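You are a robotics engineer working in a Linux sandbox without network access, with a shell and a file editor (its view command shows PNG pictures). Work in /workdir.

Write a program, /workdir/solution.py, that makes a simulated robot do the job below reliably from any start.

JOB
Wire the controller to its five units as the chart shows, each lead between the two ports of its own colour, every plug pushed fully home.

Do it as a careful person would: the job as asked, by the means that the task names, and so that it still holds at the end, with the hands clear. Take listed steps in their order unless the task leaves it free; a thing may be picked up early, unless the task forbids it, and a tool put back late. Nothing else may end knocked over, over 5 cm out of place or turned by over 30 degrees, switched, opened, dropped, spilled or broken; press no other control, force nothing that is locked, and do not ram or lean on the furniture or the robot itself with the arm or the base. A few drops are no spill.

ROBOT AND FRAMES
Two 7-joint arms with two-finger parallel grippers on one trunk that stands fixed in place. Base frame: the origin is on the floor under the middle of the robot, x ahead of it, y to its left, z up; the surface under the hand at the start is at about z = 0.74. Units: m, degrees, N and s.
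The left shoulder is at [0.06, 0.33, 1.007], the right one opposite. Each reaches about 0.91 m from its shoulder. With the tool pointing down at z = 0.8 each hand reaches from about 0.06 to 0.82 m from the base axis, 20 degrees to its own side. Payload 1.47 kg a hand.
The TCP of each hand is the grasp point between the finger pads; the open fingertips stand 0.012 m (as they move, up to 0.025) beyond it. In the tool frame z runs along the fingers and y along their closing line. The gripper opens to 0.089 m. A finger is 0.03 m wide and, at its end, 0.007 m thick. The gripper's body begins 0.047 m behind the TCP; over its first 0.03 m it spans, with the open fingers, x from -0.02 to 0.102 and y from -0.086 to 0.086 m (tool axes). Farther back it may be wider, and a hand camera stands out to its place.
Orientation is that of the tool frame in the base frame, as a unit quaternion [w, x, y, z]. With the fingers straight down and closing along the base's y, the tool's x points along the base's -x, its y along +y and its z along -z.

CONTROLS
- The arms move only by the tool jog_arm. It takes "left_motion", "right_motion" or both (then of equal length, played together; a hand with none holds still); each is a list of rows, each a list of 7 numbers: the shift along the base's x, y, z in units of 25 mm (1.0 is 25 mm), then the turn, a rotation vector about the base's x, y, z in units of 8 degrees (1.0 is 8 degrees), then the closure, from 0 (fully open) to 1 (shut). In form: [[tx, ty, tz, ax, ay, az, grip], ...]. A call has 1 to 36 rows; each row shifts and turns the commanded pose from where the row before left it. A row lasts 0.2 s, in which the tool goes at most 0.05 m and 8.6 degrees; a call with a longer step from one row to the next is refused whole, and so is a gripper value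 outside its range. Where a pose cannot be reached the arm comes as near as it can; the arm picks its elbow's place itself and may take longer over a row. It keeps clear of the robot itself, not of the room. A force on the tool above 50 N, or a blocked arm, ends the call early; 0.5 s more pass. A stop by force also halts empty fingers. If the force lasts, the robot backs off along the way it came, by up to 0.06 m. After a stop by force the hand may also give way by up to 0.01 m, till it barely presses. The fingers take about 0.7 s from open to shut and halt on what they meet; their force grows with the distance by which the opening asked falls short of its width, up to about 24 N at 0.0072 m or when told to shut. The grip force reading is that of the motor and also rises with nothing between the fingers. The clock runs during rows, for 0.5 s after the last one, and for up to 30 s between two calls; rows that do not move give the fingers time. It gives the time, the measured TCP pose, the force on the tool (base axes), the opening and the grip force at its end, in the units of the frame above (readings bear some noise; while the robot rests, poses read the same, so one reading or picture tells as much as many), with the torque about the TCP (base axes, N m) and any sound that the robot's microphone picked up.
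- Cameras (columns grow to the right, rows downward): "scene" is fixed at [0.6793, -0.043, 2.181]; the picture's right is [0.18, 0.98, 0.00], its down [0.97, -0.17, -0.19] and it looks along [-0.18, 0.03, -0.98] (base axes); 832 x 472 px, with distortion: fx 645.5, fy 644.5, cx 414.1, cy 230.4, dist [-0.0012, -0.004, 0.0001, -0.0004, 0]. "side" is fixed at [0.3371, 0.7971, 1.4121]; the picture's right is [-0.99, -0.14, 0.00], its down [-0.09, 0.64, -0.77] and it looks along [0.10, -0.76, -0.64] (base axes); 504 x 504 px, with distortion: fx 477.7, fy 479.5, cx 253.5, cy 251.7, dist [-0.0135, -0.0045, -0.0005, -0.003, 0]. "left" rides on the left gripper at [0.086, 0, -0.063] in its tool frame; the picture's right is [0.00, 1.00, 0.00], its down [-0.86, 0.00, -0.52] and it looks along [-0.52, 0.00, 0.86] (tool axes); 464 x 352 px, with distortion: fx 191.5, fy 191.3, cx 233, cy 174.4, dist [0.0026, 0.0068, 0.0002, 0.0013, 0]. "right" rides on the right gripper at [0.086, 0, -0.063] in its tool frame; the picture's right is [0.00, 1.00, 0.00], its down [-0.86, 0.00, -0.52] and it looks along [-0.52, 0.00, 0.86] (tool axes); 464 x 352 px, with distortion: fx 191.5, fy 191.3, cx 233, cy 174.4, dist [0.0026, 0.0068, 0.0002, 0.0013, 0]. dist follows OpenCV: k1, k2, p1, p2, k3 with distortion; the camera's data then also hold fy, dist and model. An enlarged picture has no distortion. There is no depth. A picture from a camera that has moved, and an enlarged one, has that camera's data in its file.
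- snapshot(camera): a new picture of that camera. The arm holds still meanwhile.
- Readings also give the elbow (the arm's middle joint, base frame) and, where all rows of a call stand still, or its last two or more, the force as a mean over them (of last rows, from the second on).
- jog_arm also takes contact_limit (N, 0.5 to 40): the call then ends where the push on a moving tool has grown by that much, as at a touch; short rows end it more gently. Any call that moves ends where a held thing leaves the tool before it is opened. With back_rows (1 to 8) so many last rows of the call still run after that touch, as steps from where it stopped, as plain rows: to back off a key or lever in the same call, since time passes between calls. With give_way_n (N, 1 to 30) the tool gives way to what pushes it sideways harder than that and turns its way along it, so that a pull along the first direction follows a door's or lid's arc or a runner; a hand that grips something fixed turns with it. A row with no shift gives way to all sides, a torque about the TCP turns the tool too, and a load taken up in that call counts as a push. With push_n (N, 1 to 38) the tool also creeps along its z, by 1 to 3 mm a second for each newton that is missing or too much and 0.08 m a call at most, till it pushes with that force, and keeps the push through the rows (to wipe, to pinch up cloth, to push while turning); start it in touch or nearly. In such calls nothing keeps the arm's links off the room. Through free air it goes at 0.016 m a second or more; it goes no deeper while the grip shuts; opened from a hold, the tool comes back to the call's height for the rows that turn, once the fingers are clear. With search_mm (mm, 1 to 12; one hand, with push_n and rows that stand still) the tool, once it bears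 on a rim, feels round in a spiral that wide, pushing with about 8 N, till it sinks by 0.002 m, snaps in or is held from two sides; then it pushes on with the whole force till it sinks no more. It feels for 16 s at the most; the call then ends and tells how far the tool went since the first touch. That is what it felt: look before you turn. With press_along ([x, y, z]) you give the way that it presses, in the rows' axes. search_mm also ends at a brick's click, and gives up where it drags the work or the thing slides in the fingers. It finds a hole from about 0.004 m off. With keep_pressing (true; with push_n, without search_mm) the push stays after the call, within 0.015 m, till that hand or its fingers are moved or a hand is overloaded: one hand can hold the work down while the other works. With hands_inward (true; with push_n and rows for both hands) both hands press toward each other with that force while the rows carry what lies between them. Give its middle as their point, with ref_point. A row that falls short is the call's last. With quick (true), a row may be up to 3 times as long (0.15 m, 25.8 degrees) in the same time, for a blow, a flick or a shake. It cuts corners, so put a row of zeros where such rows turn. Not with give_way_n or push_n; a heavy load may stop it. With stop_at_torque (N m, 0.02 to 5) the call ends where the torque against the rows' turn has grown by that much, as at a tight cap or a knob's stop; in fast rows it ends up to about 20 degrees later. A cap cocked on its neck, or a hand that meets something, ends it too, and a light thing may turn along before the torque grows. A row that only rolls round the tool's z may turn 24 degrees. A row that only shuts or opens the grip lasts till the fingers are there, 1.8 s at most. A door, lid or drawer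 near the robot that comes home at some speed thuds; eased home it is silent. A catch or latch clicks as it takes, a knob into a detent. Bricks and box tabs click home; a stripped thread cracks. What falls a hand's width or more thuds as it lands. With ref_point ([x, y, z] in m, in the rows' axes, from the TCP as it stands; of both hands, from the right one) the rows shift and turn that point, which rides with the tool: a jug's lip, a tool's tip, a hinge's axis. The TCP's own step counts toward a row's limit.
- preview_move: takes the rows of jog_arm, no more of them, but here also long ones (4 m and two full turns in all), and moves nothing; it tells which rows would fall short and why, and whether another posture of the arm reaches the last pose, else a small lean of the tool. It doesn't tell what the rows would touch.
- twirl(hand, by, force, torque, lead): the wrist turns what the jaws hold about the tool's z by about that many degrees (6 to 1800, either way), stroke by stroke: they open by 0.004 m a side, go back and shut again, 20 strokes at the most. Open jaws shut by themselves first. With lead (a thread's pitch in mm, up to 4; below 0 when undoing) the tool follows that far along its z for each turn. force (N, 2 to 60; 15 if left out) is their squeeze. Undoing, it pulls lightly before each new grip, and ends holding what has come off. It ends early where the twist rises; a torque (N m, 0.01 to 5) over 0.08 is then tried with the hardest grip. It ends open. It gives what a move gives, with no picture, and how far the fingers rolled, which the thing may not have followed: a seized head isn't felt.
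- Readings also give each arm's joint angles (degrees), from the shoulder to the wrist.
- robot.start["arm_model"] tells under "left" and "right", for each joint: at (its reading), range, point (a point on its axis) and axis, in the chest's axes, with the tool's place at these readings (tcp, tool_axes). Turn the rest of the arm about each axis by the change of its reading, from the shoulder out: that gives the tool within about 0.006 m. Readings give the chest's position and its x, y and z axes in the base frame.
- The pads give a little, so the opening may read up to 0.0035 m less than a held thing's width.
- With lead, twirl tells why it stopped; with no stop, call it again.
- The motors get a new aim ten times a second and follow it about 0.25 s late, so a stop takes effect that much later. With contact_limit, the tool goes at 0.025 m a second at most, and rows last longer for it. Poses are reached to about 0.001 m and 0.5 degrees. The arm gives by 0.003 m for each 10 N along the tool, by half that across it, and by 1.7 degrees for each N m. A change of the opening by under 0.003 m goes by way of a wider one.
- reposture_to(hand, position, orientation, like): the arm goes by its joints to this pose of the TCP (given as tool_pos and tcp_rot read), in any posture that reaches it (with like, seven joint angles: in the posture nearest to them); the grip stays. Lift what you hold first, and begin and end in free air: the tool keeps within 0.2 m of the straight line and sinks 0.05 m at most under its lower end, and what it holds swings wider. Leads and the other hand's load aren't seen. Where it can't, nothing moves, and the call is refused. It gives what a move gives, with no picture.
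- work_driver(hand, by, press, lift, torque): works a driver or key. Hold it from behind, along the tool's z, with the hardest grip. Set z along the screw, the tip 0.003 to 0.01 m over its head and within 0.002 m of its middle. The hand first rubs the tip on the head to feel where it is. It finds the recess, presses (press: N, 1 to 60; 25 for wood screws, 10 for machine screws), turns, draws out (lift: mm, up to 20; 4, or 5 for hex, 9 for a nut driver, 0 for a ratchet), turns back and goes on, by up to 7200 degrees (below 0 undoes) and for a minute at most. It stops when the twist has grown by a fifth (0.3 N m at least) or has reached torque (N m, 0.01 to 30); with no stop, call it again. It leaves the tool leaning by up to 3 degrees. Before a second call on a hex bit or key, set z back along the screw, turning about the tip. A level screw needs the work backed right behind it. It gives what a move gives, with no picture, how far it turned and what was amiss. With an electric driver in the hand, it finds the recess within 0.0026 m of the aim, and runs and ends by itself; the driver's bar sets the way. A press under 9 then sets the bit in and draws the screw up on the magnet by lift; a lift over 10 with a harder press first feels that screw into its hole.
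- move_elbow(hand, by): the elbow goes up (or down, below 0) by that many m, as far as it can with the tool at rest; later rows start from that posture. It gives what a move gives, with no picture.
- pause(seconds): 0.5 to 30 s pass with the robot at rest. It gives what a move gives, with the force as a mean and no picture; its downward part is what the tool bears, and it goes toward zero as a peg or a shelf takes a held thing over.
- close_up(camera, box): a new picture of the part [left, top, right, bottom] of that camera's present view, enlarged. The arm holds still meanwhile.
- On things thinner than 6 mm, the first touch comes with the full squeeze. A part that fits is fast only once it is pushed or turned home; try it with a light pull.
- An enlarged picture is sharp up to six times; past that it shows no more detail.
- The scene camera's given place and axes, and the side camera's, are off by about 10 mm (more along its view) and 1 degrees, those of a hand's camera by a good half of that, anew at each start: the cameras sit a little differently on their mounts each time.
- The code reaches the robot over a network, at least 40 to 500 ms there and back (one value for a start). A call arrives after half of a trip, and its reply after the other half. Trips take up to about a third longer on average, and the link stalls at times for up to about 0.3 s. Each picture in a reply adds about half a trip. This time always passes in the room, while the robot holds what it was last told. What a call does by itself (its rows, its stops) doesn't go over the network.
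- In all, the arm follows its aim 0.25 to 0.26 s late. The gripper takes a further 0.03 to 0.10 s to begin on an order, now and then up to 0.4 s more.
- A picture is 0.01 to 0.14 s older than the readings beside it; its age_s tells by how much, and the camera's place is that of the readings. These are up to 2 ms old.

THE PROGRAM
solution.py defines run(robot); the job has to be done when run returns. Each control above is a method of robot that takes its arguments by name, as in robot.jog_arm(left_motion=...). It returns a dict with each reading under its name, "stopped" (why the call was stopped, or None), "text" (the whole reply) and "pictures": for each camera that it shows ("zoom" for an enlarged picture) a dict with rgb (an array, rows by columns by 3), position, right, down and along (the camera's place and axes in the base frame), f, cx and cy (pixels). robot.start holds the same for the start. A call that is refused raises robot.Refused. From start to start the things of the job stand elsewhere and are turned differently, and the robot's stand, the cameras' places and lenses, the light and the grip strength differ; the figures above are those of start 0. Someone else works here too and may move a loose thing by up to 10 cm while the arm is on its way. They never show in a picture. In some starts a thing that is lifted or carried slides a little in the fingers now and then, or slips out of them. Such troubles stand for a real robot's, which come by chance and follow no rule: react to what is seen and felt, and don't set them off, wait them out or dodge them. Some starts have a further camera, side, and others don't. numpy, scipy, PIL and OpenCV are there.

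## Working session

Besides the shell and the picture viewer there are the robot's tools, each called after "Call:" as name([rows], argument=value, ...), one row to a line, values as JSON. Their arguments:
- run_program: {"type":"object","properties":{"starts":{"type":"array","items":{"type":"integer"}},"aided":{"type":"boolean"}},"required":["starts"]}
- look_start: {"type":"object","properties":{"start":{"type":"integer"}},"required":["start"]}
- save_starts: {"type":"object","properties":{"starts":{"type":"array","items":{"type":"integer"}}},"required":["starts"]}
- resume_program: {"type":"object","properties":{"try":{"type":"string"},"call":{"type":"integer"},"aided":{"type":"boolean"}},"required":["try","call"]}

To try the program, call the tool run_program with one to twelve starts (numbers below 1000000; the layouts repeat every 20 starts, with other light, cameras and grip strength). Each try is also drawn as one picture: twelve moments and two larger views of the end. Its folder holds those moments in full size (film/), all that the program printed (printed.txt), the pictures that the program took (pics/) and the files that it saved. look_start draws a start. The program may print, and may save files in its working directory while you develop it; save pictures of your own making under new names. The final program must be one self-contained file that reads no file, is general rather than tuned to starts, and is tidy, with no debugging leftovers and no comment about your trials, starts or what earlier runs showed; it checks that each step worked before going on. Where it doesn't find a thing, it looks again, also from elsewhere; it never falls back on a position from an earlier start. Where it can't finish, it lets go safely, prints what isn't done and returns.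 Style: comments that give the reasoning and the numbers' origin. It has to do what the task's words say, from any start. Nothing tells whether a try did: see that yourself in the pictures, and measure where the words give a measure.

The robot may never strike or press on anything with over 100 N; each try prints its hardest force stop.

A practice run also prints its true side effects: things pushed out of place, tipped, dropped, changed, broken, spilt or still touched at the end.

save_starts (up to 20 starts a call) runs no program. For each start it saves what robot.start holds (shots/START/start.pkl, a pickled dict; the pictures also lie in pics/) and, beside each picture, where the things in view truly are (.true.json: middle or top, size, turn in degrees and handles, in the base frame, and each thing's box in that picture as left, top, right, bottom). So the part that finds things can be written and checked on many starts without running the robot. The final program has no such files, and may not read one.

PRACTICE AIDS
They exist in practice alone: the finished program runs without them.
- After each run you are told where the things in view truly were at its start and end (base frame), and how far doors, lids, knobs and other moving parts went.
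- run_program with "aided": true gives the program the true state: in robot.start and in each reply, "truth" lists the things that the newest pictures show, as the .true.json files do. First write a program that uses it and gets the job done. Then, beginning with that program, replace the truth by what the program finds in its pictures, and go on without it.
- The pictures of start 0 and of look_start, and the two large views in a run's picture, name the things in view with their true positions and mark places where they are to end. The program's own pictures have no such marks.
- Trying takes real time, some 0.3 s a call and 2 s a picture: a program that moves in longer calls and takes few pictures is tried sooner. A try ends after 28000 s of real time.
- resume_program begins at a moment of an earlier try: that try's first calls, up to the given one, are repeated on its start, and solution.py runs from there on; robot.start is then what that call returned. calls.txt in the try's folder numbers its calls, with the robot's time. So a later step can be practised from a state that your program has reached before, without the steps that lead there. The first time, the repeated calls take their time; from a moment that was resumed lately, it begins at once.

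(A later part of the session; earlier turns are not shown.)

View /workdir/work/m.png

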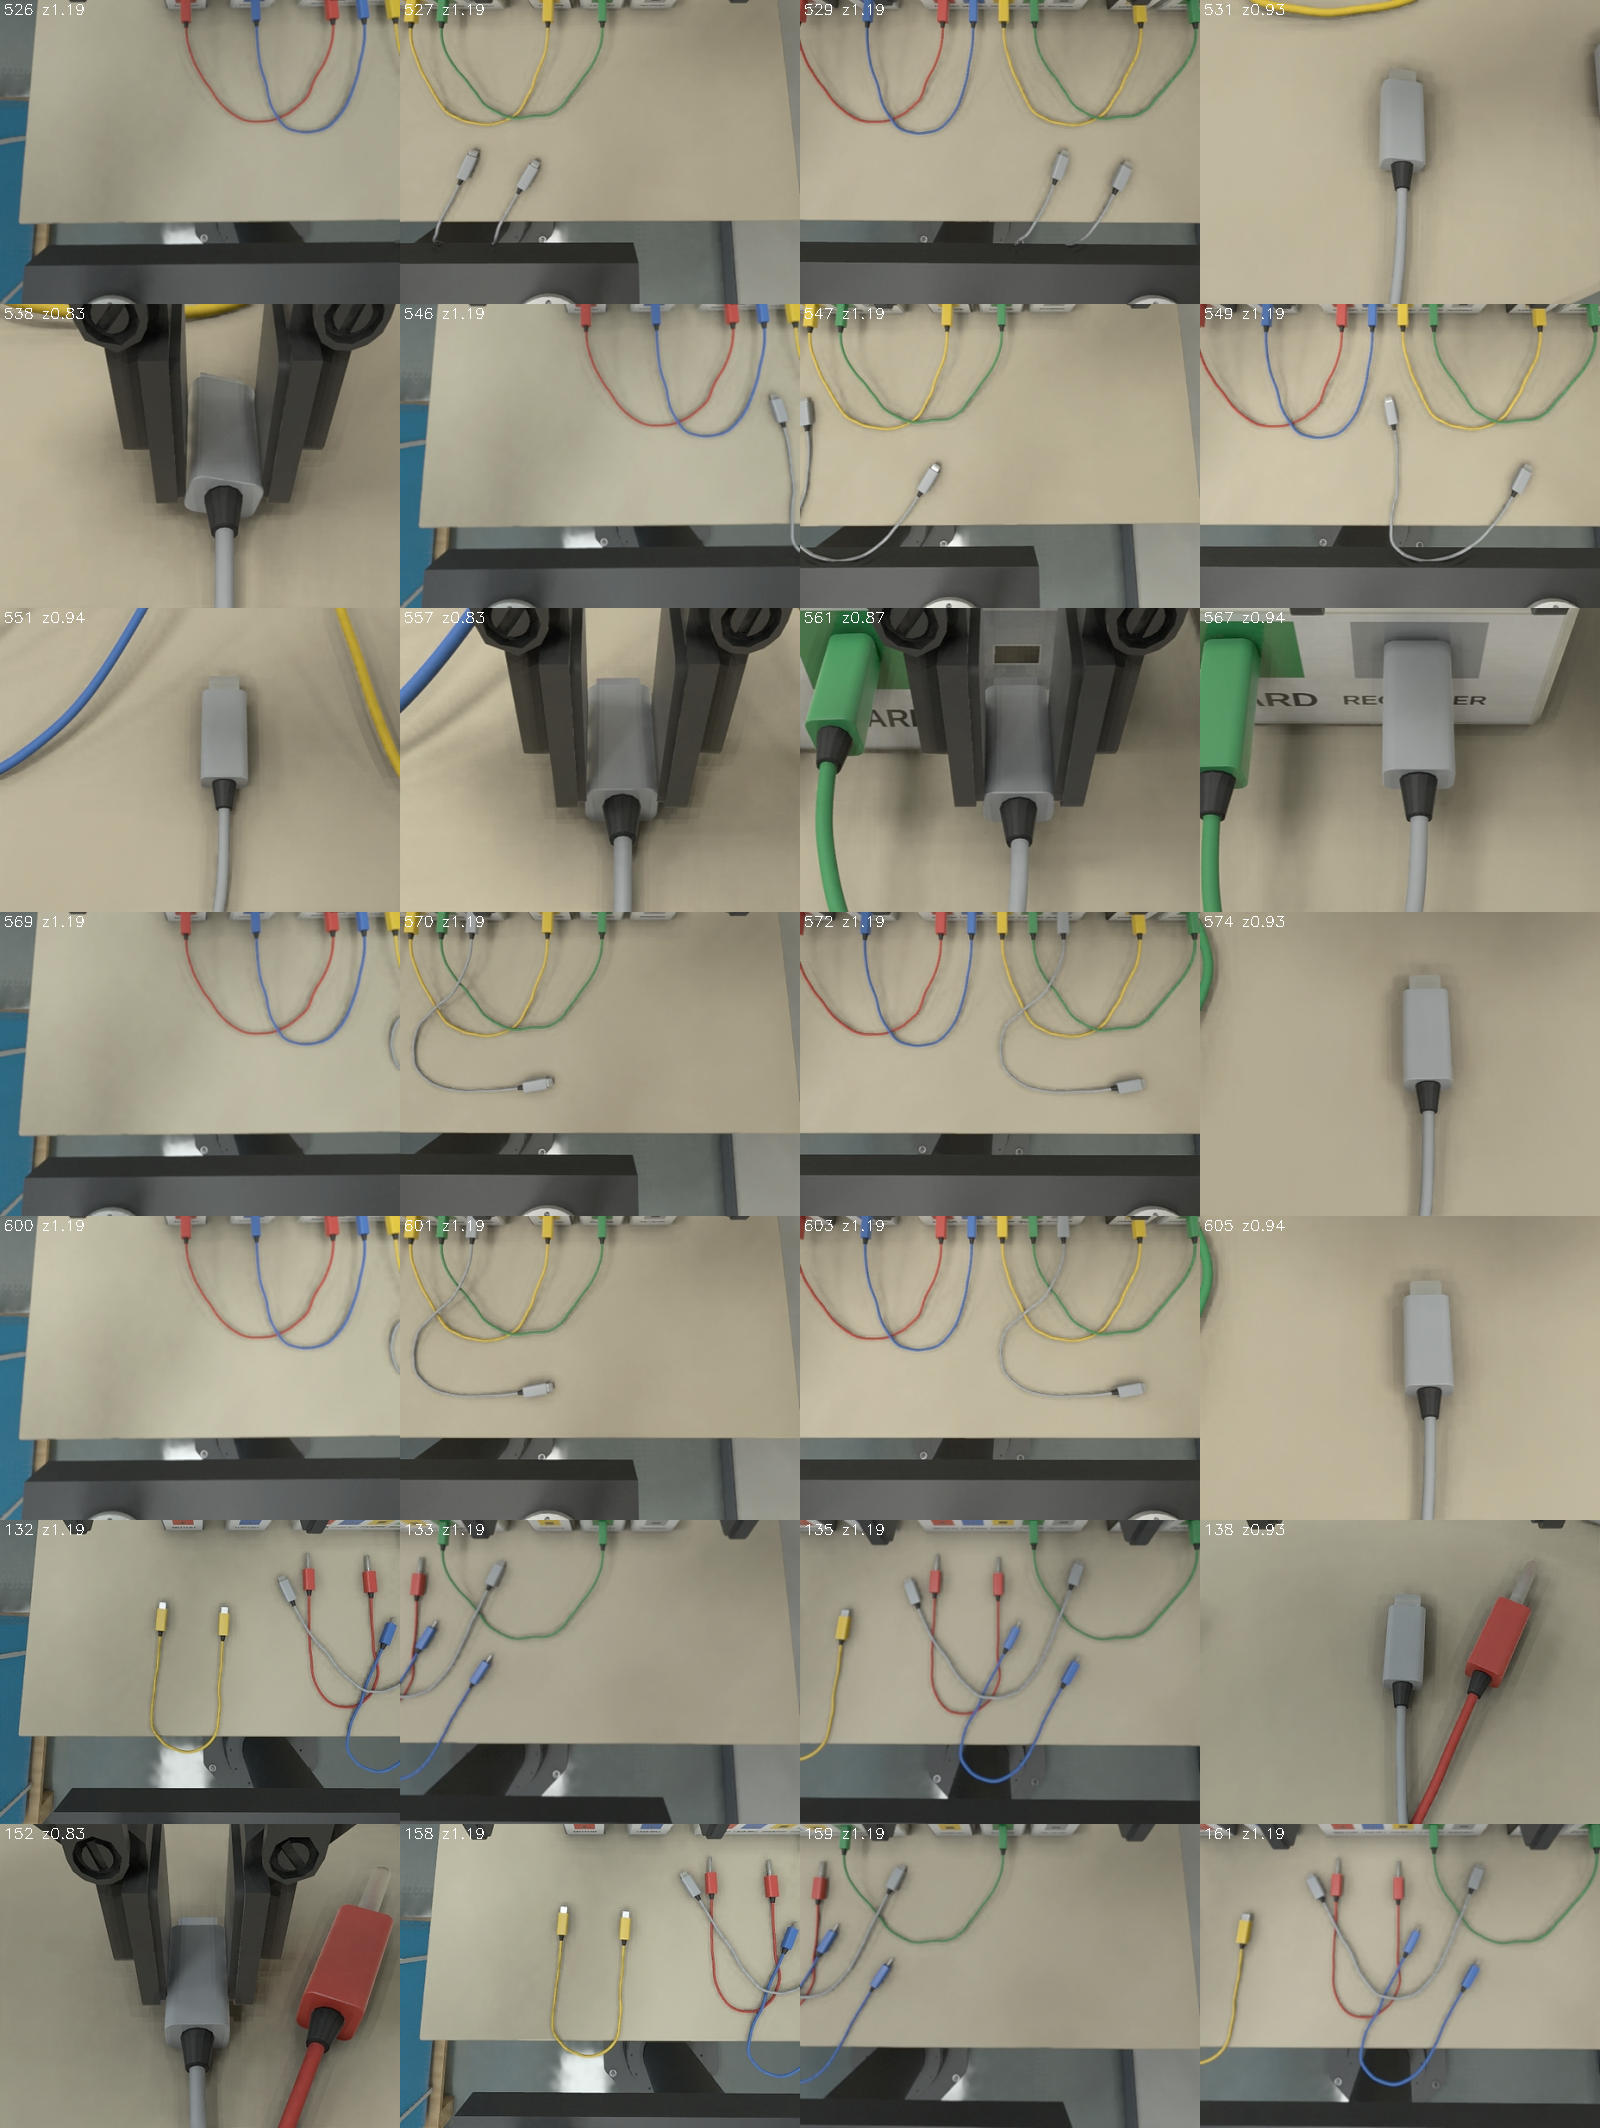

